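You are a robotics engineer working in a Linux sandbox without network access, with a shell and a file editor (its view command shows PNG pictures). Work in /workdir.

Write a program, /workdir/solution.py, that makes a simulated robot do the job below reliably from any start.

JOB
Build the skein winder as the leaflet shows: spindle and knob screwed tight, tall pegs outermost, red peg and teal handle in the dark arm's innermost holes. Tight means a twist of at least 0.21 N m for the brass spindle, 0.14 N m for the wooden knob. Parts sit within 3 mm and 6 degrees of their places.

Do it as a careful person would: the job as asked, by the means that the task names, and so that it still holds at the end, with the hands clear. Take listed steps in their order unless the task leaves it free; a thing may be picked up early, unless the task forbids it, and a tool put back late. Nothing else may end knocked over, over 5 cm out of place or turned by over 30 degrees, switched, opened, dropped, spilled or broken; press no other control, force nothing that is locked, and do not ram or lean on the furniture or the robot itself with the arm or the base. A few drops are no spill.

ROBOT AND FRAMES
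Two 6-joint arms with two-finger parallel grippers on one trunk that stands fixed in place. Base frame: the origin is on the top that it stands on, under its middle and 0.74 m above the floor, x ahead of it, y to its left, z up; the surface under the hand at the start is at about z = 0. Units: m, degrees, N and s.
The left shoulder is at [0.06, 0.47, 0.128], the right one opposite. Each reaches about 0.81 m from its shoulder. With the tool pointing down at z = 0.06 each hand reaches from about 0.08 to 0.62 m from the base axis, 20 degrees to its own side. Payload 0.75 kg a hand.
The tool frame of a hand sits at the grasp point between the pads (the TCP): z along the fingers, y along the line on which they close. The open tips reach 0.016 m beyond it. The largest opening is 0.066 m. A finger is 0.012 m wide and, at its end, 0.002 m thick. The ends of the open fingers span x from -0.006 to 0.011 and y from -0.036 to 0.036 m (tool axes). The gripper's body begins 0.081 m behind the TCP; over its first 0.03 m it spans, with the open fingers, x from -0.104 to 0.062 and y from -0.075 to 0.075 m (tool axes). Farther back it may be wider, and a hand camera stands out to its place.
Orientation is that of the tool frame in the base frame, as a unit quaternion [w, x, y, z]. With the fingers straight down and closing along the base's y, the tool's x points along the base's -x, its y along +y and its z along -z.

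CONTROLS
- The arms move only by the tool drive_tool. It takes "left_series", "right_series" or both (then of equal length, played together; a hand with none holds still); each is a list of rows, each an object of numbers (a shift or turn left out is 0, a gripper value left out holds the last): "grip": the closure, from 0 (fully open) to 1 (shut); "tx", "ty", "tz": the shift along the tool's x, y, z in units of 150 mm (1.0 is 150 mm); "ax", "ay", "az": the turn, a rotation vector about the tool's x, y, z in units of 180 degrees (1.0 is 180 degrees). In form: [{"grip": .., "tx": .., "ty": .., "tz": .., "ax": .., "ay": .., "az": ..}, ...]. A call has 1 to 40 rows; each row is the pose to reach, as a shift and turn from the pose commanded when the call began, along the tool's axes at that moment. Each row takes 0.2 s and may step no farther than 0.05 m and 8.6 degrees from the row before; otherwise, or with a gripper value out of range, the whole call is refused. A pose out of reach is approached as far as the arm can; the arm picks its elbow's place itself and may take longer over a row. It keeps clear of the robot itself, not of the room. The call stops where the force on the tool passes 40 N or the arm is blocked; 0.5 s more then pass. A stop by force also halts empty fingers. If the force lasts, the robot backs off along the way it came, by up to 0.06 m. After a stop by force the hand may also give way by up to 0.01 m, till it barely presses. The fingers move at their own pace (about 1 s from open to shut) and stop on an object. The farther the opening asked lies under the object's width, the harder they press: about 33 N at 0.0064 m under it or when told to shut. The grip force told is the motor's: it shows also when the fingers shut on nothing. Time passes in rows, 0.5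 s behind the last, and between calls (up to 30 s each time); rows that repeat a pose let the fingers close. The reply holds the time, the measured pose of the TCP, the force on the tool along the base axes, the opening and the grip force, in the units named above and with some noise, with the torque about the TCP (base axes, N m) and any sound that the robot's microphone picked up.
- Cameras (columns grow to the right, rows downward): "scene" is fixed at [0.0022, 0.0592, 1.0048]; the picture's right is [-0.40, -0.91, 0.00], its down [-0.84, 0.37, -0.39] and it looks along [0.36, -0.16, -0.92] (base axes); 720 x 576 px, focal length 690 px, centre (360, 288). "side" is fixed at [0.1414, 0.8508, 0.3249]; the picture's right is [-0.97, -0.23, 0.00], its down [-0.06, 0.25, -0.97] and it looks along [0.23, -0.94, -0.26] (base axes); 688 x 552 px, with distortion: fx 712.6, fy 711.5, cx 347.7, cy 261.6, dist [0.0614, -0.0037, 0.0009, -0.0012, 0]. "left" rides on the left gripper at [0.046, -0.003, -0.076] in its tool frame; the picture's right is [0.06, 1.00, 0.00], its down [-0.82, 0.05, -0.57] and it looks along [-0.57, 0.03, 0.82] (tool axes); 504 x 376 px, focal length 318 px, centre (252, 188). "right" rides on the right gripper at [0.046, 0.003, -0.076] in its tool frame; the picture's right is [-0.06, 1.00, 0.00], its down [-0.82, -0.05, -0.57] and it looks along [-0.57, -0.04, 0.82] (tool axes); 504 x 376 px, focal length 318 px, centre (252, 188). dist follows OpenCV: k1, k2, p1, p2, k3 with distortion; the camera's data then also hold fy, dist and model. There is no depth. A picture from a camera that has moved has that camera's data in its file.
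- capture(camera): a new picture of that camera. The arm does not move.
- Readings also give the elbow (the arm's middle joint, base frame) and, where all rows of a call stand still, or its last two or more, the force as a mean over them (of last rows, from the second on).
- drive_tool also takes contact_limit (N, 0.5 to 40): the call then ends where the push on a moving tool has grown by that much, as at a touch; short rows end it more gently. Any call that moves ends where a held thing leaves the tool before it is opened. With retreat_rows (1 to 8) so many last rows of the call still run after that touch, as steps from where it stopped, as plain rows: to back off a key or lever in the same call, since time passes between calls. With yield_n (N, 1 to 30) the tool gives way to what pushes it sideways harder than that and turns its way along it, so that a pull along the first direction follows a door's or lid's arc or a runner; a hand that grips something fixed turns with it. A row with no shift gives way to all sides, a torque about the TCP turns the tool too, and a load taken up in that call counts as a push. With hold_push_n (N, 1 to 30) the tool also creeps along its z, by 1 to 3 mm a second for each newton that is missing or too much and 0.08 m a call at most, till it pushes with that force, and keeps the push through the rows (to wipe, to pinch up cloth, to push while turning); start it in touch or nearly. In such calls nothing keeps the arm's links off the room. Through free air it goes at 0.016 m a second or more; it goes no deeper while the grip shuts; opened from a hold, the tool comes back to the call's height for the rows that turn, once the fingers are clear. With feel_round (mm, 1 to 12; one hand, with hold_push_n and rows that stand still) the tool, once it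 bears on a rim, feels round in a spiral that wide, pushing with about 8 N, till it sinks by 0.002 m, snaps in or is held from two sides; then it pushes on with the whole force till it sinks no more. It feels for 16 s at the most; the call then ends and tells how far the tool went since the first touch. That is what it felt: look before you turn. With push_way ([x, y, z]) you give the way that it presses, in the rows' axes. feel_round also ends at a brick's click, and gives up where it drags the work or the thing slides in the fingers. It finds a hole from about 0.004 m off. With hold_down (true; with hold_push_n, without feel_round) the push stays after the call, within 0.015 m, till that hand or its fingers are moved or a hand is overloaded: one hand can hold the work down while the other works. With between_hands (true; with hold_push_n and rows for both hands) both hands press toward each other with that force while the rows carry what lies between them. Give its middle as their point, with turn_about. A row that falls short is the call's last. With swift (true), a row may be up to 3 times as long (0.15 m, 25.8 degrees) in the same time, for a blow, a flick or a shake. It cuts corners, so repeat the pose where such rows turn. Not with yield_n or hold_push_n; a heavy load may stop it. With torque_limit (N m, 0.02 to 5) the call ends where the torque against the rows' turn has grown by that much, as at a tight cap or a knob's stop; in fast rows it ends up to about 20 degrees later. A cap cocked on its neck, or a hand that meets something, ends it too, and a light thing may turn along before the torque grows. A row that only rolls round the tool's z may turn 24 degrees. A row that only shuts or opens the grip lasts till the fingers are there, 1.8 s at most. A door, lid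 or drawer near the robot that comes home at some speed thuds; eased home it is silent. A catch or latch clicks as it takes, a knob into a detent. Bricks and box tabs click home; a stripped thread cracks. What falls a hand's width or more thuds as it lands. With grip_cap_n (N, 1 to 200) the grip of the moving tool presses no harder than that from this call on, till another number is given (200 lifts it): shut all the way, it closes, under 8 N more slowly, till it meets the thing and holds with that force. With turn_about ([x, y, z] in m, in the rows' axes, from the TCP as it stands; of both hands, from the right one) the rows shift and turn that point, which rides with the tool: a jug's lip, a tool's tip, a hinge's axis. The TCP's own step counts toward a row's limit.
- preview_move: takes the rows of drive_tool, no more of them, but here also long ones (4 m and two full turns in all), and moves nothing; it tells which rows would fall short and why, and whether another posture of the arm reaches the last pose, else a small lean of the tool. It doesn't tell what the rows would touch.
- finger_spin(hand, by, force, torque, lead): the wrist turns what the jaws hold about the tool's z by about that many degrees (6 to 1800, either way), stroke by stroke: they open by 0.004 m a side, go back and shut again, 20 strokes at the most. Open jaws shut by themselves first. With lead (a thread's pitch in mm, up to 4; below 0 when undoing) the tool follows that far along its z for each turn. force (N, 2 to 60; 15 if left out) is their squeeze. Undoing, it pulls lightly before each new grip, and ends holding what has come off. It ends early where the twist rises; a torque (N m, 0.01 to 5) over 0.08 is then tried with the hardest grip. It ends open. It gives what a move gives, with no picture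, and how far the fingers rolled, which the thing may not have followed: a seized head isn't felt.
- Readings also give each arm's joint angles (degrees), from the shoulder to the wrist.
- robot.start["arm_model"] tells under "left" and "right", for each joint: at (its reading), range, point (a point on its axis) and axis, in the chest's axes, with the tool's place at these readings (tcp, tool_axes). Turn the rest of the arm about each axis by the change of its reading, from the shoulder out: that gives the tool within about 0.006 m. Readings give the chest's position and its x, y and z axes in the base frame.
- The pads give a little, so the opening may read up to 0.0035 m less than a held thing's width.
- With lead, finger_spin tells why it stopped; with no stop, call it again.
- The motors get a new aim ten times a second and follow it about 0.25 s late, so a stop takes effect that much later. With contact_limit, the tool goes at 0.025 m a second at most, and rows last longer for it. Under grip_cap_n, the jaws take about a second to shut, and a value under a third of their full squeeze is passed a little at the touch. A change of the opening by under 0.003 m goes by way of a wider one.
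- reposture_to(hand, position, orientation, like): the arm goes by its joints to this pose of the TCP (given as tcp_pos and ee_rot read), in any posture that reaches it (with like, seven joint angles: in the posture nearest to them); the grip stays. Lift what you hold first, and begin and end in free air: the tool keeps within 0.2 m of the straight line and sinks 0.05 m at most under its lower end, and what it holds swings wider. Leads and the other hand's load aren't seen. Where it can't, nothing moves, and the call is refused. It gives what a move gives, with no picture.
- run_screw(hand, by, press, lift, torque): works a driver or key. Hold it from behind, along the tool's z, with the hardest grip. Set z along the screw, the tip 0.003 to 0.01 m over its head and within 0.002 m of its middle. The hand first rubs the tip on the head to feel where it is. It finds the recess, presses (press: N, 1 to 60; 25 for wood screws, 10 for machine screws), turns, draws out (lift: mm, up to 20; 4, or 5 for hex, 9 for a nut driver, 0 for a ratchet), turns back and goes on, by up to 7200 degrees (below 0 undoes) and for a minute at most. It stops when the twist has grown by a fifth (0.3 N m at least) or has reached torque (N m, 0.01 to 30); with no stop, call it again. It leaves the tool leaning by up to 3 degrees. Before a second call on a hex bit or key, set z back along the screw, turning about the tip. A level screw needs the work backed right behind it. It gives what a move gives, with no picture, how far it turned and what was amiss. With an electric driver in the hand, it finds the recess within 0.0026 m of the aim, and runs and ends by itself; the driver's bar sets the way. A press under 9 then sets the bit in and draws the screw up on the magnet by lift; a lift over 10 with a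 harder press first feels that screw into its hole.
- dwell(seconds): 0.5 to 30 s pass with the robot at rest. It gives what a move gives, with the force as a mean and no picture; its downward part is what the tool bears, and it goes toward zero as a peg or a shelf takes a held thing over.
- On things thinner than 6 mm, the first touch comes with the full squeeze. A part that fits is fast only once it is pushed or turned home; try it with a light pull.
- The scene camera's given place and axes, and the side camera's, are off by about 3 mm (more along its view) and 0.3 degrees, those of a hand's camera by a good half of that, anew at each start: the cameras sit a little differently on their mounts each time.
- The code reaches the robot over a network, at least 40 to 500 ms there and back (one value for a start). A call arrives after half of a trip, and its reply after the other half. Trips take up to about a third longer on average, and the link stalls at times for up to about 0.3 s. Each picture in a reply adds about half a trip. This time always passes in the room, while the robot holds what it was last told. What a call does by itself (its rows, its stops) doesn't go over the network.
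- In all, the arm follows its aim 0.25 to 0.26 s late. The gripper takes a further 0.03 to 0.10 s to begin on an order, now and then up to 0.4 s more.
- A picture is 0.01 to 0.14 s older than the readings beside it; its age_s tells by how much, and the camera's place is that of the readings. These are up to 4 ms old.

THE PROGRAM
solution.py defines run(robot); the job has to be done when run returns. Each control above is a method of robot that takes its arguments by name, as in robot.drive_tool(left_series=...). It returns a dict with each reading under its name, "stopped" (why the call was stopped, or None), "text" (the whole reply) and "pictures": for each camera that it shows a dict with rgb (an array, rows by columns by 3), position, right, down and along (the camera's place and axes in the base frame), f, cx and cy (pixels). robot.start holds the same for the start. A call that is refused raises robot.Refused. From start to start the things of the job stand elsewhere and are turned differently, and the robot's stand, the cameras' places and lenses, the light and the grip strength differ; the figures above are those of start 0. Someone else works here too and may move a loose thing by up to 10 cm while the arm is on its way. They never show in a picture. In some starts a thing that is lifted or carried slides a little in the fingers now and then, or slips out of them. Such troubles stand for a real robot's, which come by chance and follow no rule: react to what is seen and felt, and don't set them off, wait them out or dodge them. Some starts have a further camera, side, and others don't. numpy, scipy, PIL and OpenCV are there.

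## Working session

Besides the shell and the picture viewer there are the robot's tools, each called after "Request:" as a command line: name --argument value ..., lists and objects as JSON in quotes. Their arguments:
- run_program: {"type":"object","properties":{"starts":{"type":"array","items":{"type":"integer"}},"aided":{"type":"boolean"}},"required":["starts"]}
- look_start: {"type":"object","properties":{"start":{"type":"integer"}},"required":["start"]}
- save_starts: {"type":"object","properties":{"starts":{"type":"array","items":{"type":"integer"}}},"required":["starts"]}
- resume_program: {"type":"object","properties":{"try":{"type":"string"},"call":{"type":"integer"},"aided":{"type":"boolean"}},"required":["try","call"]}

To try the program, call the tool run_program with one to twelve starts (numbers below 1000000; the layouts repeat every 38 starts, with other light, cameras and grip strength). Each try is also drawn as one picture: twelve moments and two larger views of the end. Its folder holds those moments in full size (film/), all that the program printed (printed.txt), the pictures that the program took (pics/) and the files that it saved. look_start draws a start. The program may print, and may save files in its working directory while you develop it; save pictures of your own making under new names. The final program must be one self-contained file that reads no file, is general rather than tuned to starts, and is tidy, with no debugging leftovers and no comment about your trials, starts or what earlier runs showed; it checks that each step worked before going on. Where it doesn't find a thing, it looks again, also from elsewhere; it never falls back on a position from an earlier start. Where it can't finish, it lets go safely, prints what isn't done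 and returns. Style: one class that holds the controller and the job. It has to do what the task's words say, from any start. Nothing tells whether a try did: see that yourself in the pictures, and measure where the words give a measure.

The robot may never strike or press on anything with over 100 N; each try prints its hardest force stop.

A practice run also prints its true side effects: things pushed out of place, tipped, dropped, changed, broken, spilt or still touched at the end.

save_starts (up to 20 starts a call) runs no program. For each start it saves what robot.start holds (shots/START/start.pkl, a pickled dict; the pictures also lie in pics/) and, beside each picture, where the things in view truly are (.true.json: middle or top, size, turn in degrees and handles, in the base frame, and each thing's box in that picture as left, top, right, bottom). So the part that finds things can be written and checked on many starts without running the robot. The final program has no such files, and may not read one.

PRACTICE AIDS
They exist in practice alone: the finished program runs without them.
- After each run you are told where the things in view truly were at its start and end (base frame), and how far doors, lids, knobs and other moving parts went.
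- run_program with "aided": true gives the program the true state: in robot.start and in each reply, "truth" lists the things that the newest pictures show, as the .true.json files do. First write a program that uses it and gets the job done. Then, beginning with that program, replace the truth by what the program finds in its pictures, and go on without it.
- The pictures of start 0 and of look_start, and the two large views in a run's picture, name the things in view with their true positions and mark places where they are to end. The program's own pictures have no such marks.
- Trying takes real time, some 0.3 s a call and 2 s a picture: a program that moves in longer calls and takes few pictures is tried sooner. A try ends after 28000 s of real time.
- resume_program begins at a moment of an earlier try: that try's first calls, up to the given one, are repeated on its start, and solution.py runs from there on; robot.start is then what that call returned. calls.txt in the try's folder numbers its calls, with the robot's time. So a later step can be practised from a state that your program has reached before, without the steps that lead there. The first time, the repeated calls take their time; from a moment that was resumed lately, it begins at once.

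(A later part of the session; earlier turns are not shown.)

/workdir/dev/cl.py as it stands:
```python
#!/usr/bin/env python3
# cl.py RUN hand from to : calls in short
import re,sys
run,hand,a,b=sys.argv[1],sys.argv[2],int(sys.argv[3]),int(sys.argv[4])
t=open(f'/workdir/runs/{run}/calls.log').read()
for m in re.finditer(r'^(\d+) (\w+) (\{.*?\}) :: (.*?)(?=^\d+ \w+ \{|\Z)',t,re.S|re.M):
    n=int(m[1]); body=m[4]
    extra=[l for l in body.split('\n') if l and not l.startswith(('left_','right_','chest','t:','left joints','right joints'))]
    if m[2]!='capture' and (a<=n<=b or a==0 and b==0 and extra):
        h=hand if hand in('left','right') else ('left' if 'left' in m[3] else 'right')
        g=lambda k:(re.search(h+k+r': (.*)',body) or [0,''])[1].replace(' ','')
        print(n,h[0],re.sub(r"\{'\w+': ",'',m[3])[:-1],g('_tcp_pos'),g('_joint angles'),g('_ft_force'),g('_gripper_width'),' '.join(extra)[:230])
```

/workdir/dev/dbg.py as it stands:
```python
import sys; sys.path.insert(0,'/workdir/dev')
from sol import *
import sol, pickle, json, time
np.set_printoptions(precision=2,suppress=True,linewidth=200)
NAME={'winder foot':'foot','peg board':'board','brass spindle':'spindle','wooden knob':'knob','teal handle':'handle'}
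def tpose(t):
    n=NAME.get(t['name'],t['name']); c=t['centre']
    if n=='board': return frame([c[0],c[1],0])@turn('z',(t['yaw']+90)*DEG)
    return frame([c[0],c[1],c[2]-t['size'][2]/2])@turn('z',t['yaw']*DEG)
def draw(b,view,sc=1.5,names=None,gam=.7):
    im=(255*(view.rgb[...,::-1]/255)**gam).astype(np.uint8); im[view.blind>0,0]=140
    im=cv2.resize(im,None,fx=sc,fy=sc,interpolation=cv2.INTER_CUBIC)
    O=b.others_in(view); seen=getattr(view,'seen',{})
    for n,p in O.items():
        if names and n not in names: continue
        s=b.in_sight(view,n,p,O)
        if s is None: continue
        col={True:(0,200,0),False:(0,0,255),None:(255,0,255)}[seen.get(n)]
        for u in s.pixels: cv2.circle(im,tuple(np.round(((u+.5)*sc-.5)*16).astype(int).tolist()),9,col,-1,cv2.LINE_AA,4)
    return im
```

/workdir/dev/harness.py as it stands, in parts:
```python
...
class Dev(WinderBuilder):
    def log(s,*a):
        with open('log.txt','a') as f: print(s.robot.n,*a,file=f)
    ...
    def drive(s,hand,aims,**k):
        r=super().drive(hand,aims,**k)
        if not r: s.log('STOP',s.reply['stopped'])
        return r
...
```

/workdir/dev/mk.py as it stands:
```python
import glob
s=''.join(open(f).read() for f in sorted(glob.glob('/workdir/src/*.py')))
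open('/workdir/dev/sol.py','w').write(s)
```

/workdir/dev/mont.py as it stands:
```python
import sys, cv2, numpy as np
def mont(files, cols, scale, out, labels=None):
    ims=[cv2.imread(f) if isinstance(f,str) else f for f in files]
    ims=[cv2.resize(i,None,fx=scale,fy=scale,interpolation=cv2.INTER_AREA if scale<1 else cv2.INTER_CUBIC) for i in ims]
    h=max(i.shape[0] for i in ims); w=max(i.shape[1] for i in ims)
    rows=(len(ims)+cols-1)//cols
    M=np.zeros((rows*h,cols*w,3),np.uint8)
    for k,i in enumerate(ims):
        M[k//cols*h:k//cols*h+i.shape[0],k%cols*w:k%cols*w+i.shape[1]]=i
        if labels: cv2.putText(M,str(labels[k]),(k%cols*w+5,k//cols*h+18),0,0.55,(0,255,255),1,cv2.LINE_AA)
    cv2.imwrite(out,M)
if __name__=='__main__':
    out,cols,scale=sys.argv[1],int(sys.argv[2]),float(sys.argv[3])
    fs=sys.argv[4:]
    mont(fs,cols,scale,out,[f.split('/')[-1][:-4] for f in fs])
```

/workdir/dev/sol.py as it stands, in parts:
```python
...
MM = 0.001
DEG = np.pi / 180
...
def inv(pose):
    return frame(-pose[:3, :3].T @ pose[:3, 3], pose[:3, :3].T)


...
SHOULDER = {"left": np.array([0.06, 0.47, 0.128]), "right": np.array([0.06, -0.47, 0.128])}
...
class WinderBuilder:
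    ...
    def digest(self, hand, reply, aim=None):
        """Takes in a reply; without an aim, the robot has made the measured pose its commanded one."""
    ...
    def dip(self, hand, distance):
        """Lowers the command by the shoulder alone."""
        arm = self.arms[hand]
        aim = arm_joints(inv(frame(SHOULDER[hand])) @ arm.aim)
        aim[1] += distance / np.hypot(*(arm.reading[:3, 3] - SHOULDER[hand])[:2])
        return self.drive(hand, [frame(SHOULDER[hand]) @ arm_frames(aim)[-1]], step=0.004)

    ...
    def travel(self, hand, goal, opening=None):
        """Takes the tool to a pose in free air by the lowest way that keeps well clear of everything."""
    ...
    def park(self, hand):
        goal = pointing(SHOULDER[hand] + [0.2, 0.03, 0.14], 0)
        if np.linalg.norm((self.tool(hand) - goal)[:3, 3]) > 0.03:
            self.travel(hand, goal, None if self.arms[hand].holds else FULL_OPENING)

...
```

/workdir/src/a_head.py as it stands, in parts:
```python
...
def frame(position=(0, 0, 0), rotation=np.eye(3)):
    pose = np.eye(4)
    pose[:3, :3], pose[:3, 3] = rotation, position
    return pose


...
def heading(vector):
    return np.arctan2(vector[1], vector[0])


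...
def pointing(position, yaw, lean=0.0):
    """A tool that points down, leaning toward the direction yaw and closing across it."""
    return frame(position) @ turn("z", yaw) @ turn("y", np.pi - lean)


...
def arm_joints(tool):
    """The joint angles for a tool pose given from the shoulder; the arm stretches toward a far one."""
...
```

```bash
cd /workdir; dev/sm 026_start19 0 1300 | cut -c1-2600
```

```text
== /workdir/runs/026_start19/

33 PART foot l 0 z19 g16 c1.0  | 61 T 0.3 -1.9 z6.7 r-0 0 0 l-3/0 F0 | 65 S -2.3 0.1 z0.8 r1 1 0 l7/0 F14 | 67 L -2.0 0.2 z0.3 r1 -0 0 l2/0 F8 | 72 released -1.0 -0.3 z0.0 r0 0 0 l-12/0 F-5 | 72 DONE foot t=152 | 
72 PART cross foot l 0 z19 g16 c0.9  | 98 T 1.2 -0.4 z22.6 r0 0 -0 l-4/0 F1 | 105 S 2.1 -0.4 z-0.0 r0 1 -0 l8/0 F22 | 107 L 0.8 0.1 z-0.8 r0 0 0 l3/0 F16 | 112 released 0.1 -0.0 z-1.5 r0 -1 0 l-15/0 F-4 | 112 DONE cross foot t=202 | 
116 PART spindle r -36 z38 g16 c4.7  | 142 T -1.1 0.4 z20.3 r-0 -0 0 l-9/0 F-1 | 149 S -1.3 1.7 z3.4 r1 -0 0 l12/0 F19 | 151 L -0.4 0.7 z3.2 r-0 1 0 l3/0 F10 | 156 released 0.2 0.5 z-1.2 r-1 -0 0 l-14/0 F-1 | 187 R z4.4 l-7/0 F0 | 203 R z3.4 l-15/0 F0 | 219 R z2.8 l-13/0 F0 | 240 R z2.0 l-15/0 F-1 | 253 R z0.6 l-11/0 F2 | 267 R z0.3 l-4/0 F0 | 273 tight 0.25/2.6 0.16/2.4 0.23/2.8 0.33/3.0 0.40/3.6  | 279 released -0.1 0.2 z-0.0 r1 0 0 l-9/0 F-4 | 279 DONE spindle t=481 | 
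279 PART first washer r 0 z14 g16 c1.3  | 301 T 0.9 -0.1 z37.1 r0 -0 0 l4/7 F-0 | 307 S 3.6 -0.1 z22.8 r0 -0 0 l17/7 F18 | 309 L 6.2 -0.3 z18.9 r0 -0 0 l10/7 F4 | 315 T -0.6 0.8 z13.9 r0 2 0 l3/7 F-1 | 320 S 3.2 -1.6 z4.3 r0 1 0 l18/7 F17 | 322 L 10.2 -1.7 z4.3 r0 1 0 l9/7 F14 | 327 released 0.2 -0.0 z-4.4 r-0 0 0 l-9/7 F-4 | 327 DONE first washer t=547 | 
327 PART pale arm l 0 z19 g16 c0.4  | 350 T 0.3 -0.2 z35.0 r-0 -0 -0 l-3/0 F-1 | 358 S -1.1 -0.9 z7.6 r1 1 -1 l8/0 F20 | 360 L -0.3 -1.2 z21.9 r1 26 -1 l3/0 F15 | 366 T -0.9 -0.4 z22.6 r1 26 0 l3/0 F7 | 368 S -0.8 -0.4 z22.3 r1 26 0 l8/0 F15 | 370 L -1.6 -0.4 z21.7 r0 26 0 l2/0 F14 | 376 T -1.2 -0.5 z21.7 r-0 25 0 l5/0 F13 | 377 S -1.1 -0.6 z21.7 r-0 25 0 l8/0 F17 | 379 L -1.3 -0.9 z21.5 r-0 26 0 l2/0 F15 | 385 T -0.7 -0.8 z22.2 r-1 26 1 l3/0 F8 | 387 S 1.1 0.2 z22.1 r-1 26 1 l8/0 F13 | 389 L -1.3 -0.3 z22.0 r-0 26 -0 l2/0 F8 | 390 T -1.0 -0.4 z22.2 r-0 26 -0 l1/0 F9 | 392 S -0.9 -0.5 z21.8 r-1 25 0 l9/0 F20 | 394 L -1.4 -0.5 z21.6 r-1 25 -0 l3/0 F14 | 400 T 7.2 3.3 z21.2 r-1 24 1 l4/0 F9 | 401 S 6.5 3.9 z21.3 r-1 24 1 l8/0 F11 | 403 L -1.5 0.1 z22.0 r-0 26 -0 l2/0 F6 | 409 T -1.6 0.4 z22.4 r-0 26 -0 l2/0 F9 | 411 S -1.5 0.2 z22.2 r-0 26 -0 l8/0 F15 | 413 L -1.6 0.2 z22.0 r-0 26 -0 l3/0 F11 | 423 T 0.5 -0.7 z36.5 r0 -0 0 l-2/0 F1 | 432 S 0.6 -1.5 z3.8 r2 -0 -1 l7/0 F16 | 434 L -1.2 -0.1 z10.9 r1 14 -1 l2/0 F12 | 440 T -1.0 -0.7 z11.4 r0 14 -0 l3/0 F10 | 441 S -0.3 -1.2 z11.2 r0 14 -1 l7/0 F17 | 443 L -1.3 -0.2 z10.9 r0 14 -1 l2/0 F14 | 449 T -1.0 -0.6 z11.2 r-1 14 0 l3/0 F9 | 450 S -0.8 -0.6 z11.2 r-1 14 0 l8/0 F16 | 452 L -1.6 -0.2 z11.0 r-1 14 -0 l2/0 F10 | 458 T 3.0 3.8 z11.7 r1 13 -0 l0/0 F11 | 460 S 3.1 3.4 z10.1 r0 13 -0 l8/0 F18 | 462 L -1.5 -0.2 z10.7 r-0 14 0 l2/0 F15 | 468 T -1.6 -1.7 z11.1 r-1 14 0 l5/0 F14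 | 469 S -1.3 -1.4 z11.1 r-1 14 -0 l9/0 F18 | 471 L -1.5 -0.2 z10.7 r-1 14 0 l1/0 F10 | 477 T -0.6 -2.0 z11.5 r-2 14 -0 l2/0 F9 | 479 S 1.0 -3.4 z11.3 r-2 14 -0 l8/0 F16 | 481 L -1.8 -0.1 z10.9 r-2 15 -1 l3/0 F12 | 487 T -1.1 0.0 z11.2 r-2 15 0 l2/0 F9 | 488 S -1.2 0.1 z11.0 r-2 15 -0 l8/0 F16 | 490 L -1.3 -0.1 z10.9 r-3 14 -0 l3/0 F10 | 491 SETBACK the pale arm does not go in  | 
495 PART pale arm l held c0.7  | 502 T 0.8 -1.2 z38.4 r1 0 0 l-2/0 F0 | 513 S 2.6 -3.9 z2.8 r2 0 -1 l8/0 F15 | 515 L 3.0 -3.7 z2.7 r2 0 -1 l3/0 F13 | 520 released -0.1 -0.1 z-2.8 r-0 0 -1 l-10/0 F-5 | 520 DONE pale arm t=772 | 
520 PART dark arm l 0 z19 g16 c0.3  | 541 T 0.2 0.5 z24.1 r0 -0 0 l-4/0 F-1 | 548 S 1.4 0.6 z-1.7 r0 -0 0 l7/0 F12 | 550 L -3.4 -3.1 z-1.1 r-0 -0 5 l-0/0 F8 | 555 released 0.4 0.1 z-0.6 r-0 -1 0 l-16/0 F-4 | 555 DONE dark arm t=822 | 
555 PART second washer r 0 z14 g16 c1.2  | 578 T 0.3 -0.4 z17.0 r0 0 -0 l-13/0 F-1 | 586 S -0.3 -0.1 z6.2 r0 1 -0 l10/0 F9 | 588 L -0.1 -1.4 z6.3 r0 1 -0 l2/0 F10 | 593 released 0.7 0.1 z2.2 r0 1 0 l-1/0 F-4 | 593 DONE second washer t=882 | 
596 PART knob r 0 z18 g16 c0.8  | 612 T -0.1 1.2 z20.4 r0 0 0 l5/5 F2 | 619 S 0.1 1.3 z7.3 r-1 -0 -0 l15/5 F16 | 621 L 0.3 0.6 z10.3 r1 1 -0 l8/5 F11 | 622 T 0.3 0.1 z10.3 r1 1 -0 l7/5 F10 | 624 S 0.4 0.1 z10.2 r1 0 -0 l15/5 F14 | 626 L 0.3 0.6 z10.4 r1 1 -0 l5/5 F6 | 626 T 0.3 0.6 z10.4 r1 1 -0 l5/5 F6 | 628 S 0.2 0.3 z10.2 r1 1 -0 l14/5 F13 | 630 L 0.4 0.6 z10.2 r1 1 -0 l5/5 F13 | 634 T 0.0 0.4 z10.3 r1 1 -0 l5/5 F13 | 636 S -0.2 0.6 z9.7 r1 1 -0 l15/5 F16 | 638 L 0.1 0.7 z9.8 r1 1 -0 l6/5 F5 | 655 R z9.1 l-2/5 F0 | 670 R z8.0 l-2/5 F0 | 685 R z7.3 l-9/5 F1 | 702 R z6.7 l3/5 F-0 | 718 R z5.9 l-0/5 F1 | 736 R z4.9 l-8/5 F-1 | 750 R z4.1 l-9/5 F0 | 762 R z3.2 l-7/5 F2 | 767 tight 0.24/2.9 0.25/3.2 0.28/3.3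 0.29/3.2  | 773 released -0.1 0.0 z3.0 r0 -0 -0 l15/5 F-3 | 773 DONE knob t=1172 | 
773 PART tall peg 1 r 0 z61 g16 c0.3  | 791 T 1.0 0.4 z22.2 r-0 -1 0 l-18/0 F2 | 799 S -2.1 0.3 z-7.0 r0 1 0 l-5/0 F2 | 801 L -0.0 -0.7 z-0.5 r-5 1 2 l-1/0 F0 | 806 released 0.5 -0.0 z2.8 r-1 -1 -0 l-5/0 F-4 | 806 DONE tall peg 1 t=1228 | 
806 PART tall peg 2 r 12 z61 g16 c1.0  | 824 T -0.4 0.1 z10.9 r1 0 0 l-2/0 F2 | 825 S 0.7 1.9 z13.2 r1 -0 0 l9/0 F-3 | 827 L 0.6 1.5 z13.4 r1 0 0 l3/0 F-3 | 829 T -0.1 -1.2 z18.4 r0 -0 0 l5/0 F-0 | 831 S 0.0 -2.1 z19.5 r0 -0 0 l10/0 F1 | 833 L -0.1 -3.5 z20.5 r-0 -0 0 l5/0 F-1 | 839 T -0.1 1.0 z19.9 r1 -0 -0 l3/0 F2 | 841 S -0.2 1.1 z20.7 r1 -0 -0 l12/0 F-3 | 843 L -0.4 0.4 z22.8 r0 0 0 l3/0 F2 | 845 T 0.5 -1.9 z23.9 r-0 0 0 l2/0 F-4 | 847 S 2.0 -2.4 z21.6 r-0 -0 0 l9/0 F-1 | 849 L 1.8 -3.5 z24.7 r-1 -0 0 l4/0 F2 | 855 T 1.1 -0.7 z25.5 r-0 -0 0 l5/0 F-0 | 856 S 1.8 -0.9 z19.3 r-0 -0 0 l9/0 F1 | 858 L 1.8 -0.5 z23.4 r0 -0 0 l3/0 F-3 | 860 T -0.2 -1.6 z26.0 r0 -0 -0 l4/0 F2 | 862 S -0.2 -2.5 z22.5 r-0 -0 -0 l10/0 F0 | 864 L 0.1 -2.7 z24.6 r-0 -0 -0 l4/0 F-4 | 866 T 1.3 -1.5 z29.8 r-0 -0 0 l2/0 F1 | 868 S 2.0 -2.0 z26.1 r-0 -0 0 l10/0 F4 | 870 L 2.1 -2.2 z26.0 r-1 -0 0 l4/0 F2 | 874 T -0.7 -0.5 z31.1 r-0 -0 -0 l6/0 F-3 | 875 S -1.1 -2.3 z28.4 r-0 -0 -0 l9/0 F4 | 877 L -1.1 -2.8 z30.1 r-1 -0 -0 l4/0 F4 | 883 T 0.3 -2.6 z32.4 r-1 -0 -0 l7/0 F-1 | 884 S 0.7 -4.4 z32.8 r-1 -1 -0 l11/0 F-0 | 886 L 1.2 -6.4 z40.1 r-2 -1 -0 l3/0 F-0 | 892 T 0.9 -0.7 z37.8 r-0 -0 0 l5/0 F-3 | 894 S 1.7 -1.9 z36.2 r-1 -0 -0 l11/0 F3 | 896 L 0.9 -0.6 z35.9 r-1 -0 -0 l4/0 F-2 | 905 T -0.2 -0.6 z13.6 r1 -0 0 l2/0 F-1 | 907 S -0.7 0.1 z11.9 r1 -0 0 l12/0 F2 | 909 L -0.7 -0.8 z17.2 r1 -0 0 l2/0 F1 | 915 T -0.7 -0.1 z17.2 r1 -0 0 l2/0 F-4 | 917 S -0.7 0.2 z15.8 r1 -0 0 l11/0 F-1 | 919 L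 -0.4 -2.8 z21.6 r0 -0 0 l4/0 F-4 | 921 T 0.5 -1.0 z22.4 r0 -0 0 l2/0 F0 | 923 S 1.3 0.2 z20.1 r1 -0 0 l10/0 F2 | 925 L 0.6 1.0 z21.3 r1 -0 0 l4/0 F1 | 931 T 0.0 -1.2 z19.5 r0 -0 0 l4/0 F2 | 932 S 0.2 -1.5 z18.1 r0 -0 0 l9/0 F-1 | 934 L -0.2 -1.7 z20.8 r0 -0 1 l3/0 F1 | 940 T 0.6 -0.0 z21.7 r1 -1 -0 l5/0 F-3 | 941 S 0.3 0.3 z24.0 r1 -1 -0 l11/0 F-3 | 943 L 0.4 -0.4 z25.4 r0 -1 -0 l3/0 F2 | 949 T -0.0 -1.6 z23.6 r0 -1 -1 l5/0 F-4 | 950 S 0.2 -1.9 z23.4 r-0 -1 -1 l10/0 F0 | 952 L -0.1 -1.4 z24.8 r-0 -1 -1 l3/0 F-4 | 953 T 1.3 -1.3 z27.4 r-0 -1 -1 l3/0 F-3 | 955 S 2.3 -1.3 z26.3 r-0 -1 -0 l10/0 F-0 | 957 L 2.2 -1.9 z28.4 r-1 -1 -0 l4/0 F2 | 963 T 0.7 -0.3 z32.2 r-1 -1 0 l5/0 F-4 | 964 S -0.5 0.9 z25.5 r-0 -1 0 l10/0 F-4 | 966 L -1.3 -0.0 z30.8 r-1 -1 0 l2/0 F-2 | 972 T 1.2 -1.9 z30.4 r-1 -1 0 l5/0 F0 | 973 S 0.8 -1.9 z31.8 r-1 -1 0 l10/0 F-3 | 975 L 0.9 -2.4 z32.8 r-1 -1 0 l4/0 F-2 | 980 T 1.2 -0.4 z33.2 r-1 -1 0 l5/0 F-1 | 981 S 0.1 -0.4 z34.5 r-1 -1 0 l10/0 F2 | 983 L -0.1 -1.4 z39.5 r-2 -1 0 l6/0 F1 | 984 SETBACK the tall peg 2 does not go in  | 
989 PART tall peg 2 r held c0.0  | 1001 T 0.3 -1.6 z15.6 r1 0 0 l3/1 F-4 | 1003 S 0.1 -2.7 z16.0 r0 0 0 l12/1 F2 | 1005 L -0.3 -2.4 z15.9 r0 0 0 l3/1 F2 | 1009 T 0.1 -0.3 z17.4 r1 0 0 l4/1 F1 | 1011 S 1.0 -0.6 z12.7 r1 0 1 l12/1 F1 | 1013 L 1.0 -1.4 z14.7 r0 0 1 l5/1 F1 | 1019 T 0.2 -0.8 z19.5 r0 0 0 l5/1 F-1 | 1021 S -0.7 -0.5 z16.1 r0 0 0 l11/1 F-0 | 1023 L -0.8 -0.4 z18.1 r0 0 0 l5/1 F-4 | 1028 T 0.9 -1.4 z22.5 r-0 0 0 l6/1 F3 | 1029 S 0.6 -1.8 z22.7 r-0 0 0 l10/1 F-0 | 1031 L 0.3 -2.7 z23.8 r-1 0 0 l3/1 F1 | 1032 T 0.6 -0.2 z22.0 r-0 0 0 l4/1 F-1 | 1034 S 0.6 1.8 z24.0 r0 0 0 l11/1 F0 | 1036 L 0.7 0.4 z26.0 r-0 0 0 l5/1 F2 | 1042 T 0.1 -1.2 z23.1 r-0 0 0 l4/1 F-1 | 1044 S 0.1 -0.9 z23.8 r-0 0 0 l12/1 F1 | 1046 L -0.2 -1.5 z28.3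 r-1 0 0 l4/1 F-4 | 1052 T 2.4 -2.5 z31.4 r-1 -0 1 l3/1 F2 | 1054 S 2.5 -2.3 z31.3 r-1 -0 1 l11/1 F-2 | 1056 L 2.7 -3.8 z31.6 r-2 -0 1 l5/1 F2 | 1062 T -0.1 -1.7 z31.2 r-1 -0 0 l5/1 F2 | 1063 S -0.2 -1.8 z30.3 r-1 -0 0 l10/1 F1 | 1065 L -0.5 -1.5 z31.8 r-1 -0 0 l4/1 F-2 | 1070 T 0.3 -2.8 z31.3 r-1 -0 0 l4/1 F-1 | 1072 S 0.5 -3.3 z31.7 r-1 -0 0 l11/1 F1 | 1074 L 1.8 -3.9 z35.8 r-2 -0 0 l4/1 F3 | 1080 T 2.3 -1.6 z35.8 r-1 -0 -0 l3/1 F-1 | 1082 S 2.6 -3.2 z36.4 r-2 -1 -0 l12/1 F2 | 1084 L 2.1 -2.4 z35.8 r-2 -0 -0 l3/1 F2 | 1096 T -0.7 0.3 z11.2 r1 0 -0 l9/15 F-3 | 1101 S -0.3 -1.3 z-11.0 r1 0 -0 l12/15 F4 | 1103 L 1.1 -0.5 z-0.1 r1 -6 0 l19/15 F0 | 1108 released -0.0 -0.0 z-0.1 r0 -0 0 l15/15 F-4 | 1108 DONE tall peg 2 t=1562 | 
1108 PART tall peg 3 r 0 z100 g16 c0.5  | 1130 T 3.0 0.8 z17.0 r0 -0 -0 l7/9 F1 | 1136 S 4.7 1.6 z-7.6 r0 -0 -0 l13/9 F10 | 1138 L 5.0 1.5 z9.3 r1 7 0 l11/9 F9 | 1144 T -0.1 -1.2 z9.7 r0 8 -0 l10/9 F8 | 1148 S -3.9 -1.4 z-5.6 r0 10 -0 l14/9 F13 | 1150 L -0.3 -0.1 z10.0 r3 20 -4 l11/9 F8 | 1154 T -0.4 -0.1 z9.6 r4 20 0 l10/9 F8 | 1159 S 2.6 1.7 z1.4 r4 20 0 l19/9 F17 | 1161 L -2.7 0.3 z10.0 r4 27 2 l11/9 F10 | 1167 T 0.1 -1.3 z7.8 r4 27 0 l10/9 F9 | 1172 S -3.8 4.4 z-2.0 r4 27 1 l18/9 F15 | 1174 L -2.0 6.4 z-2.6 r5 27 -0 l11/9 F11 | 1179 SETBACK the tall peg 3 is not where it was  | 
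1183 PART tall peg 3 l -48 z101 g16 c4.1  | 1186 SETBACK the tall peg 3 is not where it was  | 
1190 PART tall peg 3 l -48 z101 g16 c4.1  | 1192 SETBACK the tall peg 3 is not where it was  | 
1196 PART tall peg 3 l -48 z101 g16 c4.1  | 1198 SETBACK the tall peg 3 is not where it was  | 
1202 PART tall peg 3 l -48 z101 g16 c4.1  | 1204 SETBACK the tall peg 3 is not where it was  | 
1204 EXC Setback('gave up') build:1611 < run:5 < run:69 | 
```

```bash
cd /workdir; dev/cl.py 026_start19 x 814 846; echo; dev/cl.py 026_start19 x 1086 1103
```

```text
814 r 1 [0.4023,-0.2069,0.067] [41.9,22.2,0.0,91.4,-10.0,70.5,105.3] [1.3,1.2,1.7] 0.0337 
815 r 1 [0.4017,-0.2065,0.0664] [42.1,22.3,0.0,91.4,-10.1,70.5,105.3] [-1.8,-1.3,1.6] 0.0337 
816 r 2 [0.4016,-0.2065,0.0662] [42.1,22.3,0.0,91.4,-10.1,70.5,105.0] [0.3,0.7,3.2] 0.0126 
817 r 7 [0.4008,-0.207,0.1001] [42.0,19.7,0.0,88.5,-9.8,75.8,103.8] [0.9,0.4,-4.6] 0.0126 
819 r 39 [0.1111,0.1171,0.1562] [84.6,44.5,0.0,35.6,1.2,88.1,-0.4] [-0.9,-12.9,-3.1] 0.0126 
820 r 1 [0.1178,0.1248,0.1485] [83.9,47.2,0.0,32.1,1.5,88.6,-0.9] [-2.2,-14.9,-2.9] 0.0126 
822 r 6 [0.1177,0.1254,0.1196] [83.9,46.9,0.0,38.2,1.8,83.5,-1.0] [1.1,19.1,1.0] 0.0126 
824 r 1 [0.1173,0.1253,0.1195] [83.9,46.7,0.0,38.5,1.8,83.3,-1.0] [2.1,19.2,1.8] 0.0126 
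825 r 2 [0.1159,0.1239,0.1219] [83.9,46.2,0.0,39.1,2.1,83.2,-0.9] [-0.6,-4.4,-2.7] 0.0126 
826 r 2 [0.1159,0.1237,0.1221] [83.9,46.2,0.0,39.1,2.1,83.3,-0.9] [0.5,2.5,-2.6] 0.0126 
828 r 1 [0.1168,0.1246,0.1235] [83.9,46.0,0.0,39.2,2.1,82.9,-1.0] [0.2,-1.3,-3.0] 0.0126 
829 r 1 [0.1178,0.1257,0.127] [83.8,46.0,0.0,38.6,2.1,83.1,-1.1] [0.7,5.2,-0.5] 0.0126 
830 r 2 [0.118,0.1264,0.128] [83.8,45.9,0.0,38.5,2.1,83.0,-1.1] [-1.2,-5.9,-3.0] 0.0126 
831 r 1 [0.118,0.1264,0.1281] [83.7,45.9,0.0,38.5,2.1,83.0,-1.1] [0.4,1.9,0.6] 0.0126 
832 r 2 [0.118,0.1268,0.1289] [83.7,45.9,0.0,38.4,2.1,83.0,-1.1] [0.6,4.4,-1.3] 0.0126 
834 r 1 [0.1152,0.1245,0.1282] [84.1,45.9,0.0,38.5,2.0,83.6,-0.8] [0.0,1.6,-3.1] 0.0126 
835 r 1 [0.1175,0.1261,0.1352] [83.9,45.9,0.0,37.3,2.0,84.1,-0.8] [0.0,-0.2,-0.9] 0.0126 
836 r 1 [0.1171,0.125,0.1344] [83.8,45.9,0.0,37.4,2.1,84.3,-0.7] [-0.2,0.1,-0.4] 0.0126 
837 r 1 [0.1172,0.1263,0.1353] [83.8,45.8,0.0,37.3,2.1,84.0,-0.9] [0.1,-8.7,-3.1] 0.0126 
838 r 1 [0.1171,0.1263,0.1354] [83.9,45.8,0.0,37.3,2.0,84.0,-0.8] [-0.2,-0.2,-1.2] 0.0126 
839 r 1 [0.1168,0.1239,0.1285] [83.9,45.8,0.0,38.5,2.0,83.8,-0.8] [2.6,15.7,2.1] 0.0126 
840 r 2 [0.1168,0.124,0.1285] [83.9,45.8,0.0,38.5,2.0,83.7,-0.7] [1.7,12.4,3.0] 0.0126 
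841 r 1 [0.1168,0.1237,0.1293] [83.9,45.8,0.0,38.4,1.9,83.8,-0.7] [-1.2,-9.7,-3.1] 0.0126 
842 r 3 [0.1168,0.1237,0.1313] [83.9,45.8,0.0,38.0,1.9,84.2,-1.0] [1.1,12.7,2.0] 0.0126 
844 r 1 [0.1171,0.1251,0.13] [83.9,45.8,0.0,38.5,1.9,83.4,-1.0] [0.9,8.9,-0.2] 0.0126 
845 r 1 [0.1171,0.1259,0.1326] [83.9,45.7,0.0,38.0,1.9,83.5,-1.0] [0.2,-3.4,-3.7] 0.0126 
846 r 2 [0.1171,0.1266,0.13] [83.9,45.7,0.0,38.6,1.9,82.9,-1.0] [1.2,14.9,2.8] 0.0126 

1086 r 6 [0.1173,0.1235,0.1551] [83.6,43.5,0.0,38.1,2.5,84.0,-1.2] [-2.9,-14.0,-4.6] 0.0126 
1087 r 1 [0.1172,0.123,0.1511] [83.6,43.9,0.0,38.0,2.5,84.3,-1.2] [-1.9,-12.5,-3.7] 0.0126 
1089 r 6 [0.1164,0.1221,0.1239] [83.8,44.4,0.0,42.2,2.4,81.1,-1.1] [-0.6,-14.0,-3.0] 0.0126 
1091 r 1 [0.1166,0.1225,0.1234] [83.8,44.5,0.0,42.0,2.3,81.1,-1.1] [-0.8,-12.7,-2.3] 0.0126 
1092 r 1 [0.1169,0.1261,0.1245] [83.8,44.9,0.0,41.3,2.4,80.6,-1.1] [0.1,-4.2,0.1] 0.0126 
1093 r 1 [0.1161,0.1244,0.1193] [83.8,44.9,0.0,42.2,2.5,80.4,-1.2] [0.9,9.7,2.1] 0.0126 
1094 r 1 [0.1174,0.124,0.119] [83.7,44.9,0.0,42.2,2.4,80.4,-1.1] [-0.6,-0.6,-0.9] 0.0126 
1095 r 1 [0.1178,0.1237,0.1186] [83.7,44.9,0.0,42.3,2.3,80.4,-1.0] [2.2,9.5,1.1] 0.0126 
1096 r 1 [0.1175,0.1238,0.1203] [83.7,44.8,0.0,42.0,2.3,80.7,-1.0] [-0.7,-11.3,-3.2] 0.0126 
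1097 r 2 [0.1172,0.1253,0.122] [83.8,44.9,0.0,41.8,2.2,80.5,-1.0] [0.0,2.6,2.9] 0.0126 
1098 r 2 [0.1172,0.1249,0.1163] [83.8,45.4,0.0,41.8,2.2,80.6,-1.0] [-1.1,-13.6,-1.9] 0.0126 
1099 r 3 [0.1173,0.1248,0.1083] [83.8,45.4,0.0,43.1,2.2,79.3,-1.0] [0.5,5.3,3.1] 0.0126 
1100 r 3 [0.1171,0.1249,0.1051] [83.8,45.5,0.0,43.8,2.3,78.6,-1.0] [-0.4,-2.2,1.6] 0.0126 
1101 r 2 [0.1176,0.1257,0.0981] [83.8,45.5,0.0,45.0,2.3,77.1,-1.0] [0.4,4.2,4.0] 0.0126 
1102 r 2 [0.1165,0.125,0.0944] [83.8,45.5,0.0,45.7,2.3,76.7,-1.1] [-1.5,-11.2,0.1] 0.0126 
```

```bash
cd /workdir/runs/026_start19; python3 ../../dev/mont.py /tmp/m.jpg 3 0.8 $(ls o_0{29[5-9],30,31,32}*.jpg 2>/dev/null | head -6); ls o_029* o_03[0-2]*
```

```text
o_0293_right.jpg
o_0296_right.jpg
o_0298_right.jpg
o_0309_right.jpg
o_0322_right.jpg
o_0327_right.jpg
```

View /tmp/m.jpg

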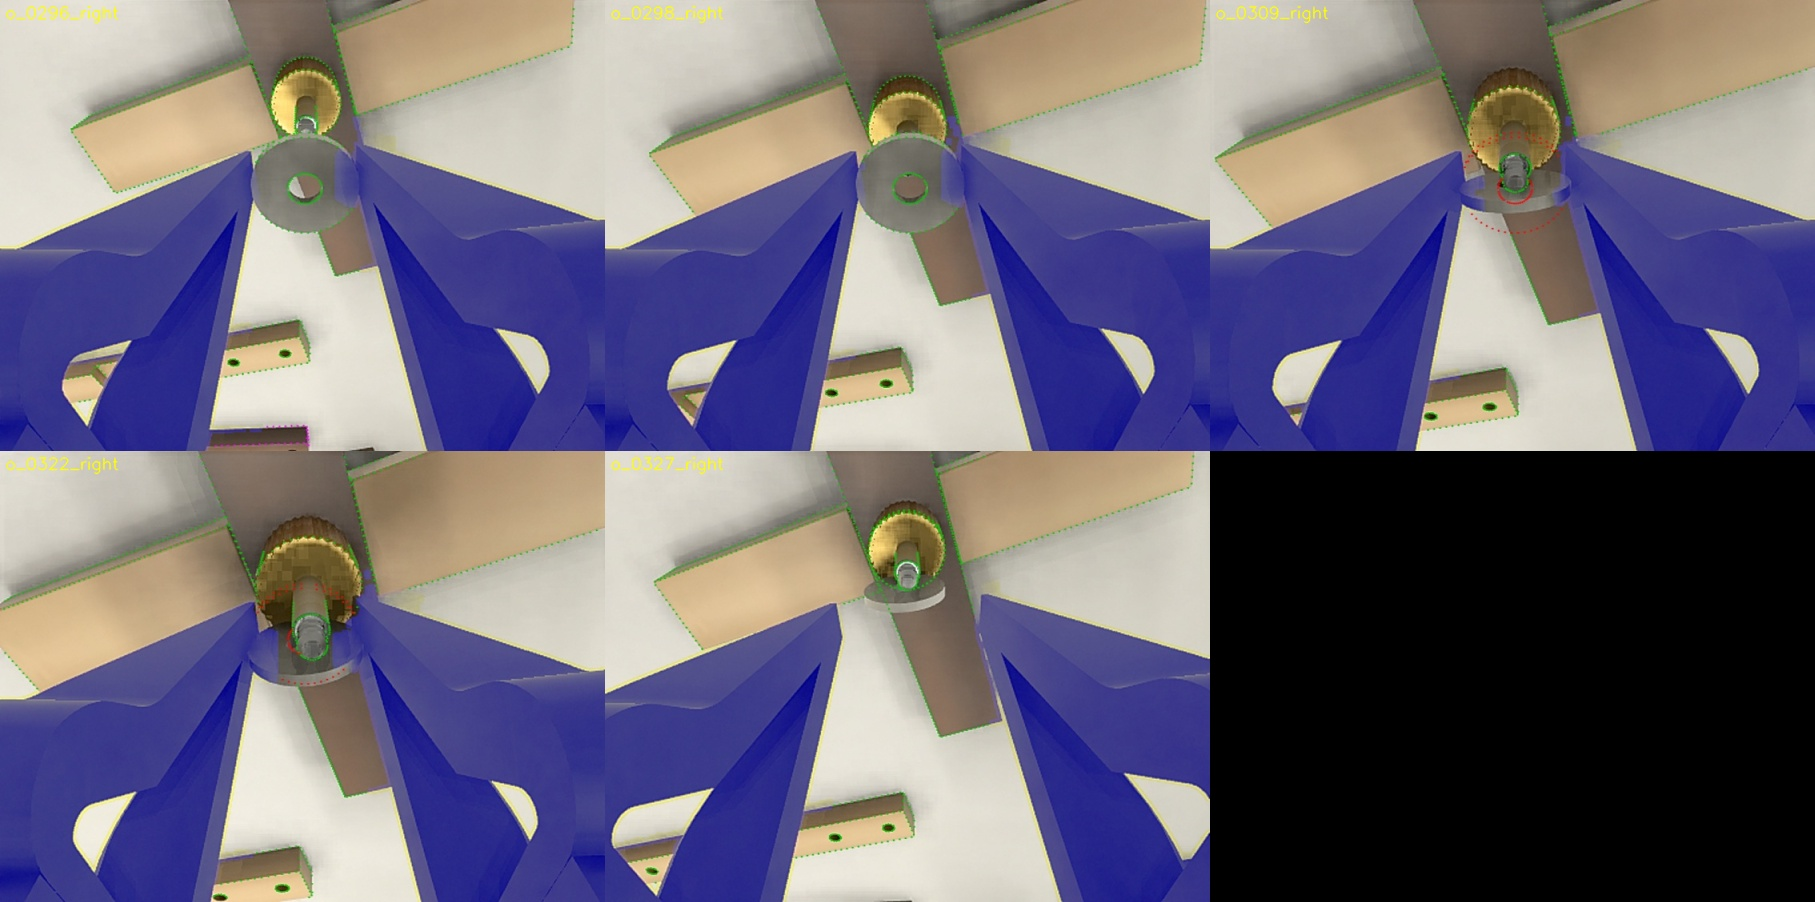

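```bash
cd /workdir; cat > solution.py <<'E'
import sys; sys.path.insert(0,'/workdir/dev')
from harness import *
@guarded
def run(b):
    h='right'
    b.park('left')
    def show(tag):
        arm=b.arms[h]; S=inv(frame(SHOULDER[h]))
        a=arm_joints(S@arm.aim)/DEG; n=arm_joints(S@arm.reading)/DEG
        b.log(tag,'p',(arm.reading[:3,3]/MM).round(1),'q',(arm.joints/DEG).round(1)[[0,1,2,4]],'lag',(a-n).round(2)[[0,1,2,4]],'F',b.reply[h+'_ft_force'],'T',b.reply[h+'_ft_torque'])
    for P in ((0.117,0.125,0.2),(0.25,-0.08,0.2)):
        P=np.array(P)
        b.travel(h,pointing(P,heading(P-SHOULDER[h]),0.2))
        show('arr')
        for k in range(5):
            b.digest(h,b.robot.dwell(seconds=0.5),b.arms[h].aim); show('dwell')
        for k in range(7):
            b.drive(h,[b.arms[h].aim]); show('zero')
        for k in range(3):
            b.drive(h,[b.arms[h].aim],rest=4); show('zero5')
        for k in range(14):
            b.dip(h,0.002); show('dip')
E
cd dev; python3 mk.py
```

```text
(no output)
```

Request:
run_program --starts '[19]' --aided true

```text
start 19: the program ran to its end; ended at 78 s after 64 calls; force stops 0; side effects: none; picture: runs/027_start19/film.png
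truly, at the start (base frame, m): winder foot middle [0.424, 0.021, 0.01], turned -129.0 degrees; cross foot middle [0.288, 0.155, 0.01], turned 0.0 degrees; nylon washer middle [0.205, -0.285, 0.028], turned -73.0 degrees; nylon washer middle [0.225, -0.352, 0.028], turned -73.0 degrees; pale arm middle [0.397, 0.215, 0.008], turned -4.0 degrees; dark arm middle [0.437, 0.328, 0.008], turned -15.0 degrees; tall peg middle [0.404, -0.205, 0.057], turned -73.0 degrees; tall peg middle [0.42, -0.257, 0.057], turned -73.0 degrees; tall peg middle [0.435, -0.31, 0.057], turned -73.0 degrees; tall peg middle [0.362, -0.275, 0.057], turned -73.0 degrees; red peg middle [0.257, -0.415, 0.007], turned 34.0 degrees; teal handle middle [0.262, -0.053, 0.034], turned 149.0 degrees; brass spindle middle [0.605, -0.344, 0.034], turned -36.0 degrees; wooden knob middle [0.202, -0.124, 0.01], turned -160.0 degrees; yellow bird middle [0.388, 0.503, 0.04], turned -90.0 degrees; slotted arch middle [0.443, 0.477, 0.035], turned -90.0 degrees
truly, at the end (base frame, m): winder foot middle [0.424, 0.021, 0.01], turned -129.0 degrees; cross foot middle [0.288, 0.155, 0.01], turned 0.0 degrees; nylon washer middle [0.205, -0.285, 0.028], turned -73.0 degrees; nylon washer middle [0.225, -0.352, 0.028], turned -73.0 degrees; pale arm middle [0.397, 0.215, 0.008], turned -4.0 degrees; dark arm middle [0.437, 0.328, 0.008], turned -15.0 degrees; tall peg middle [0.404, -0.205, 0.057], turned -73.0 degrees; tall peg middle [0.42, -0.257, 0.057], turned -73.0 degrees; tall peg middle [0.435, -0.31, 0.057], turned -73.0 degrees; tall peg middle [0.362, -0.275, 0.057], turned -73.0 degrees; red peg middle [0.257, -0.415, 0.007], turned 34.0 degrees; teal handle middle [0.262, -0.053, 0.034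], turned 149.0 degrees; brass spindle middle [0.605, -0.344, 0.034], turned -36.0 degrees; wooden knob middle [0.202, -0.124, 0.01], turned -160.0 degrees; roof frame middle [0.298, 0.477, 0.025], turned -90.0 degrees; yellow bird middle [0.388, 0.503, 0.04], turned -90.0 degrees
```

```bash
cd /workdir; cat runs/027_start19/log.txt | sed -E 's/ +/ /g'
```

```text
4 arr p [116.6 113.5 186.9] q [ 84.5 52.5 13.9 102.9] lag [ 0.1 -1.39 -1.96 0.52] F [0.2, 3.0, -3.1] T [0.02, -0.1, -0.02]
5 dwell p [116.4 113.7 187.4] q [ 84.5 52.5 13.9 102.9] lag [ 0.05 -1.59 -1.46 0.31] F [0.2, 2.2, -2.5] T [-0.05, -0.08, -0.05]
6 dwell p [116.2 113.7 188. ] q [ 84.5 52.5 13.9 102.9] lag [ 0.06 -1.46 -1.6 0.4 ] F [-0.2, 2.7, -2.7] T [-0.07, -0.06, -0.03]
7 dwell p [116.2 113.7 188.5] q [ 84.5 52.4 13.8 102.9] lag [ 0.06 -2.17 -0.08 -0.42] F [-0.2, 2.2, -3.0] T [-0.08, -0.06, -0.05]
8 dwell p [116.1 113.8 188.8] q [ 84.5 52.4 13.8 102.9] lag [ 0.03 -1.73 -0.92 0.07] F [0.4, 2.2, -1.9] T [-0.04, -0.02, -0.02]
9 dwell p [116. 113.8 189.3] q [ 84.5 52.3 13.8 102.9] lag [ 0.02 -0.76 -2.76 1.11] F [0.2, 2.4, -2.4] T [-0.02, -0.06, -0.03]
10 zero p [116.1 113.9 189.8] q [ 84.5 52.3 13.8 102.9] lag [ 0.03 -1.53 -1.12 0.24] F [-0.2, 2.5, -2.7] T [-0.07, -0.05, -0.01]
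11 zero p [116. 113.9 190.1] q [ 84.5 52.3 13.8 102.8] lag [ 0.02 -1.96 -0.22 -0.24] F [-0.1, 2.9, -3.0] T [-0.03, -0.04, -0.04]
12 zero p [115.8 113.9 190.4] q [ 84.5 52.3 13.7 102.8] lag [ 0.02 -1.3 -1.47 0.44] F [0.3, 2.9, -2.9] T [-0.07, -0.03, -0.02]
13 zero p [115.8 113.9 190.7] q [ 84.5 52.3 13.7 102.8] lag [ 0.02 -1.7 -0.61 -0.02] F [0.2, 2.9, -2.4] T [-0.04, -0.04, -0.04]
14 zero p [115.8 113.9 191. ] q [ 84.5 52.2 13.7 102.8] lag [ 0.02 -2.32 0.69 -0.7 ] F [0.8, 2.2, -2.3] T [-0.02, -0.05, 0.01]
15 zero p [115.8 113.9 191.3] q [ 84.6 52.2 13.7 102.8] lag [-0. -1.63 -0.63 0.01] F [0.2, 1.6, -1.8] T [-0.03, -0.05, -0.03]
16 zero p [115.7 113.7 191.6] q [ 84.6 52.2 13.7 102.8] lag [-0.01 -1.39 -1.06 0.19] F [-0.2, 3.0, -1.5] T [-0.06, -0.06, -0.04]
17 zero5 p [115.7 113.7 192.1] q [ 84.6 52.1 13.7 102.8] lag [-0.01 -0.47 -2.8 1.18] F [-0.4, 1.7, -1.6] T [-0.01, -0.02, -0.01]
18 zero5 p [115.7 113.8 192.7] q [ 84.6 52.1 13.7 102.8] lag [-0.01 -1.34 -0.94 0.19] F [0.3, 1.9, -2.3] T [-0.01, -0.02, -0.03]
19 zero5 p [115.6 113.7 193.1] q [ 84.6 52.1 13.7 102.8] lag [-0.02 -1.58 -0.38 -0.13] F [0.5, 1.5, -1.7] T [0.01, -0.04, -0.05]
20 dip p [115.5 114.1 193.2] q [ 84.6 51.8 14.1 102.5] lag [-0.03 -0.77 -1.61 0.66] F [-1.0, 2.5, -0.4] T [-0.18, -0.02, -0.04]
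21 dip p [115.6 114.2 185.6] q [84.6 49.5 20.3 99.1] lag [ 0. 1.54 -7.28 3.79] F [1.3, 14.1, 2.1] T [-0.21, -0.02, -0.01]
22 dip p [115.4 113.6 198. ] q [ 84.6 50.9 15.1 102. ] lag [-0.01 0.19 -1.83 0.79] F [-0.2, -2.8, -0.5] T [0.05, -0.07, -0.01]
23 dip p [114.8 113.9 194.2] q [ 84.6 50.8 15.9 101.5] lag [-0.05 1.23 -4.24 2.1 ] F [0.6, 2.7, 1.2] T [-0.25, -0.01, 0.0]
24 dip p [114.9 114.6 192.3] q [ 84.6 50.5 17. 100.8] lag [-0.02 1.05 -3.87 2.03] F [-1.6, -6.9, -0.9] T [0.18, -0.02, 0.01]
25 dip p [115. 115. 180.4] q [ 84.6 50.8 18.7 100. ] lag [-0.03 1.25 -6.17 3.18] F [0.0, 9.8, 1.0] T [-0.22, 0.04, -0.02]
26 dip p [115. 115.7 173.9] q [84.6 51.3 18.9 99.9] lag [-0.02 0.91 -6.37 3.35] F [1.9, 12.7, 1.4] T [-0.2, 0.08, 0.04]
27 dip p [114.9 114.9 187.3] q [ 84.6 51.1 16.6 101.1] lag [-0.06 1.03 -3.64 1.83] F [-0.5, -6.5, -0.7] T [0.2, 0.04, 0.02]
28 dip p [115. 115.6 171.4] q [ 84.6 51.6 18.9 100. ] lag [-0.03 0.26 -4.77 2.3 ] F [2.1, 11.6, 0.4] T [-0.13, 0.08, 0.02]
29 dip p [115. 115.6 172.4] q [84.6 51.3 19.1 99.9] lag [-0.05 0.37 -4.42 2.11] F [0.9, 9.5, 2.2] T [-0.21, 0.02, 0.01]
30 dip p [115. 114.7 182.6] q [ 84.6 52.4 15. 102.2] lag [-0.06 -0.41 -0.48 -0.11] F [0.0, -5.4, -0.2] T [0.22, 0.02, 0.04]
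31 dip p [115. 114.8 181.9] q [ 84.6 53.1 13.7 102.8] lag [-0.06 0.37 -1.78 0.61] F [0.3, -3.6, 0.0] T [0.22, 0.03, 0.03]
32 dip p [115.1 115.8 176.4] q [ 84.6 52.6 15.8 101.6] lag [-0.04 -0.11 -1.54 0.62] F [-0.4, 2.8, 2.1] T [-0.2, 0.07, 0.05]
33 dip p [114.8 115.4 177.3] q [ 84.6 52.8 15.3 102. ] lag [-0.04 0.83 -2.83 1.25] F [-0.9, -6.3, 0.1] T [0.24, -0.06, -0.01]
35 arr p [251.3 -79.8 200.7] q [64. 7.1 87.1 74.5] lag [-0.27 -1.63 0.84 -0.83] F [3.9, 8.0, 2.6] T [-0.15, 0.15, 0.01]
36 dwell p [251.5 -80. 200.6] q [64. 7.1 87.1 74.5] lag [-0.28 -1.65 0.86 -0.89] F [3.0, 7.2, 2.2] T [-0.2, 0.16, -0.02]
37 dwell p [251.4 -80.1 200.7] q [64.1 7. 87.1 74.5] lag [-0.32 -1.56 0.75 -0.77] F [3.8, 6.3, 2.5] T [-0.16, 0.17, -0.02]
38 dwell p [251.3 -80.2 200.8] q [64.1 7. 87.2 74.5] lag [-0.32 -1.53 0.73 -0.78] F [3.5, 6.2, 1.0] T [-0.15, 0.15, 0.0]
39 dwell p [251.3 -80.2 200.8] q [64.1 7. 87.2 74.5] lag [-0.32 -1.53 0.73 -0.77] F [3.0, 5.5, 1.5] T [-0.09, 0.17, -0.02]
40 dwell p [251.2 -80.3 200.9] q [64.1 7. 87.2 74.5] lag [-0.32 -1.5 0.71 -0.78] F [2.7, 5.5, 1.0] T [-0.1, 0.15, 0.0]
41 zero p [251.2 -80.3 200.9] q [64.1 6.9 87.2 74.4] lag [-0.32 -1.5 0.71 -0.78] F [2.8, 6.2, 0.9] T [-0.14, 0.15, -0.02]
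42 zero p [251.4 -80.6 201. ] q [64.1 6.9 87.3 74.4] lag [-0.28 -1.47 0.68 -0.79] F [3.5, 5.2, 0.5] T [-0.13, 0.14, -0.03]
43 zero p [251.3 -80.6 201.1] q [64.1 6.9 87.3 74.4] lag [-0.29 -1.46 0.69 -0.81] F [2.9, 4.8, 1.4] T [-0.13, 0.11, 0.01]
44 zero p [251.3 -80.6 201.1] q [64.1 6.9 87.3 74.4] lag [-0.27 -1.36 0.53 -0.6 ] F [2.2, 5.1, 0.8] T [-0.06, 0.14, -0.01]
45 zero p [251.3 -80.7 201.2] q [64.1 6.9 87.3 74.4] lag [-0.27 -1.34 0.53 -0.61] F [2.7, 4.2, 1.4] T [-0.09, 0.1, 0.05]
46 zero p [251.2 -80.7 201.3] q [64.1 6.9 87.3 74.4] lag [-0.28 -1.33 0.53 -0.62] F [2.2, 4.2, 0.6] T [-0.05, 0.11, 0.02]
47 zero p [251.2 -80.7 201.3] q [64.1 6.8 87.3 74.4] lag [-0.33 -1.37 0.59 -0.71] F [2.6, 4.2, 0.5] T [-0.09, 0.12, -0.01]
48 zero5 p [251.2 -80.8 201.4] q [64.1 6.8 87.3 74.4] lag [-0.32 -1.35 0.59 -0.72] F [2.0, 5.2, 0.4] T [-0.02, 0.07, -0.03]
49 zero5 p [251.2 -80.7 201.7] q [64.1 6.8 87.3 74.4] lag [-0.33 -1.36 0.66 -0.78] F [2.8, 3.6, 0.3] T [-0.06, 0.07, -0.03]
50 zero5 p [251.2 -80.8 201.8] q [64.1 6.8 87.4 74.4] lag [-0.3 -1.24 0.5 -0.58] F [2.6, 3.2, 0.3] T [-0.04, 0.09, -0.02]
51 dip p [251.3 -80.5 201.9] q [64.1 6.7 87.4 74.3] lag [-0.34 -0.97 0.5 -0.49] F [2.2, 4.4, 2.1] T [-0.17, 0.14, 0.0]
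52 dip p [251.2 -80.6 201.5] q [64.1 6.7 87.5 74.2] lag [-0.35 -0.69 0.4 -0.41] F [1.4, 4.3, 2.1] T [-0.09, -0.01, -0.03]
53 dip p [250.8 -80.9 200. ] q [64.1 6.7 87.8 73.9] lag [-0.35 -0.42 0.12 -0.23] F [1.8, 3.0, 2.5] T [-0.25, 0.04, 0.03]
54 dip p [251.4 -81.6 198.8] q [63.9 6.8 87.8 74.1] lag [-0.17 -0.23 0.02 -0.24] F [-2.8, -4.0, -2.1] T [0.18, -0.19, 0.02]
55 dip p [251.8 -81.2 198.4] q [63.9 6.9 87.8 73.9] lag [-0.09 -0.04 0.02 -0.12] F [-0.4, -1.4, 0.7] T [0.04, 0.06, 0.02]
56 dip p [251.7 -81.3 198.3] q [63.9 6.9 87.8 73.9] lag [-0.15 0.21 0.03 -0.17] F [-0.1, 0.7, 2.6] T [-0.15, 0.16, -0.01]
57 dip p [251.8 -81. 194.4] q [63.9 7.4 87.8 74. ] lag [-0.15 -0.08 0.11 -0.37] F [-1.1, -3.3, -1.2] T [0.15, -0.11, 0.0]
58 dip p [252. -81.2 192.6] q [63.9 7.7 87.8 74. ] lag [-0.1 0. 0.04 -0.37] F [-1.4, -2.6, -0.1] T [-0.07, 0.04, -0.02]
59 dip p [252.1 -80.6 190.8] q [63.9 7.9 87.8 74. ] lag [-0.14 0.02 0.04 -0.28] F [-0.3, -2.0, 1.2] T [-0.07, 0.14, 0.01]
60 dip p [252.1 -80.5 189.6] q [63.9 8. 87.8 74. ] lag [-0.12 0.18 -0.04 -0.19] F [-1.0, -0.7, 2.0] T [-0.18, 0.17, -0.01]
61 dip p [251.9 -79.7 186.8] q [63.9 8.4 87.8 74. ] lag [-0.15 0.04 0.01 -0.19] F [-0.5, -2.3, 1.0] T [-0.04, -0.02, -0.02]
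62 dip p [252. -79.5 185.7] q [63.9 8.5 87.9 73.9] lag [-0.16 0.13 0.04 -0.21] F [0.8, -1.7, 1.9] T [-0.21, 0.17, 0.03]
63 dip p [252.2 -79.3 183.5] q [63.9 8.6 88.1 73.6] lag [-0.15 0.3 -0.25 0.18] F [0.1, 1.5, 3.1] T [-0.18, 0.15, 0.02]
64 dip p [251.9 -79.6 178.9] q [63.9 9.2 88.1 73.9] lag [-0.15 -0.07 -0.18 -0.19] F [-1.9, -4.2, -0.9] T [0.11, -0.05, -0.01]
```

```bash
cd /workdir; cat > solution.py <<'E'
import sys; sys.path.insert(0,'/workdir/dev')
from harness import *
@guarded
def run(b):
    h='right'
    b.park('left')
    def go(tag,rows):
        r=b.robot.drive_tool(right_series=rows); b.digest(h,r,b.arms[h].aim); arm=b.arms[h]
        b.log(tag,'p',(arm.reading[:3,3]/MM).round(1),'q',(arm.joints/DEG).round(1)[[0,1,2,4,5]],'F',b.reply[h+'_ft_force'])
    P=np.array((0.117,0.11,0.17))
    b.travel(h,pointing(P,heading(P-SHOULDER[h]),0.2))
    b.robot.dwell(seconds=30); go('zero',[{}]*3)
    for k in range(8): go('roll',[{'az':0.01*(-1)**k}]*3)
    for k in range(8): go('ty',[{'ty':0.01*(-1)**k}]*3)
    for k in range(8): go('tyS',[{'ty':0.0001*(-1)**k}]*3)
    for k in range(10): go('ay',[{'ay':0.0002}]*3)
    for k in range(10): go('tx',[{'tx':0.0004}]*3)
    for k in range(8): go('tz',[{'tz':0.02*(-1)**k}]*3)
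E
```

```text
(no output)
```

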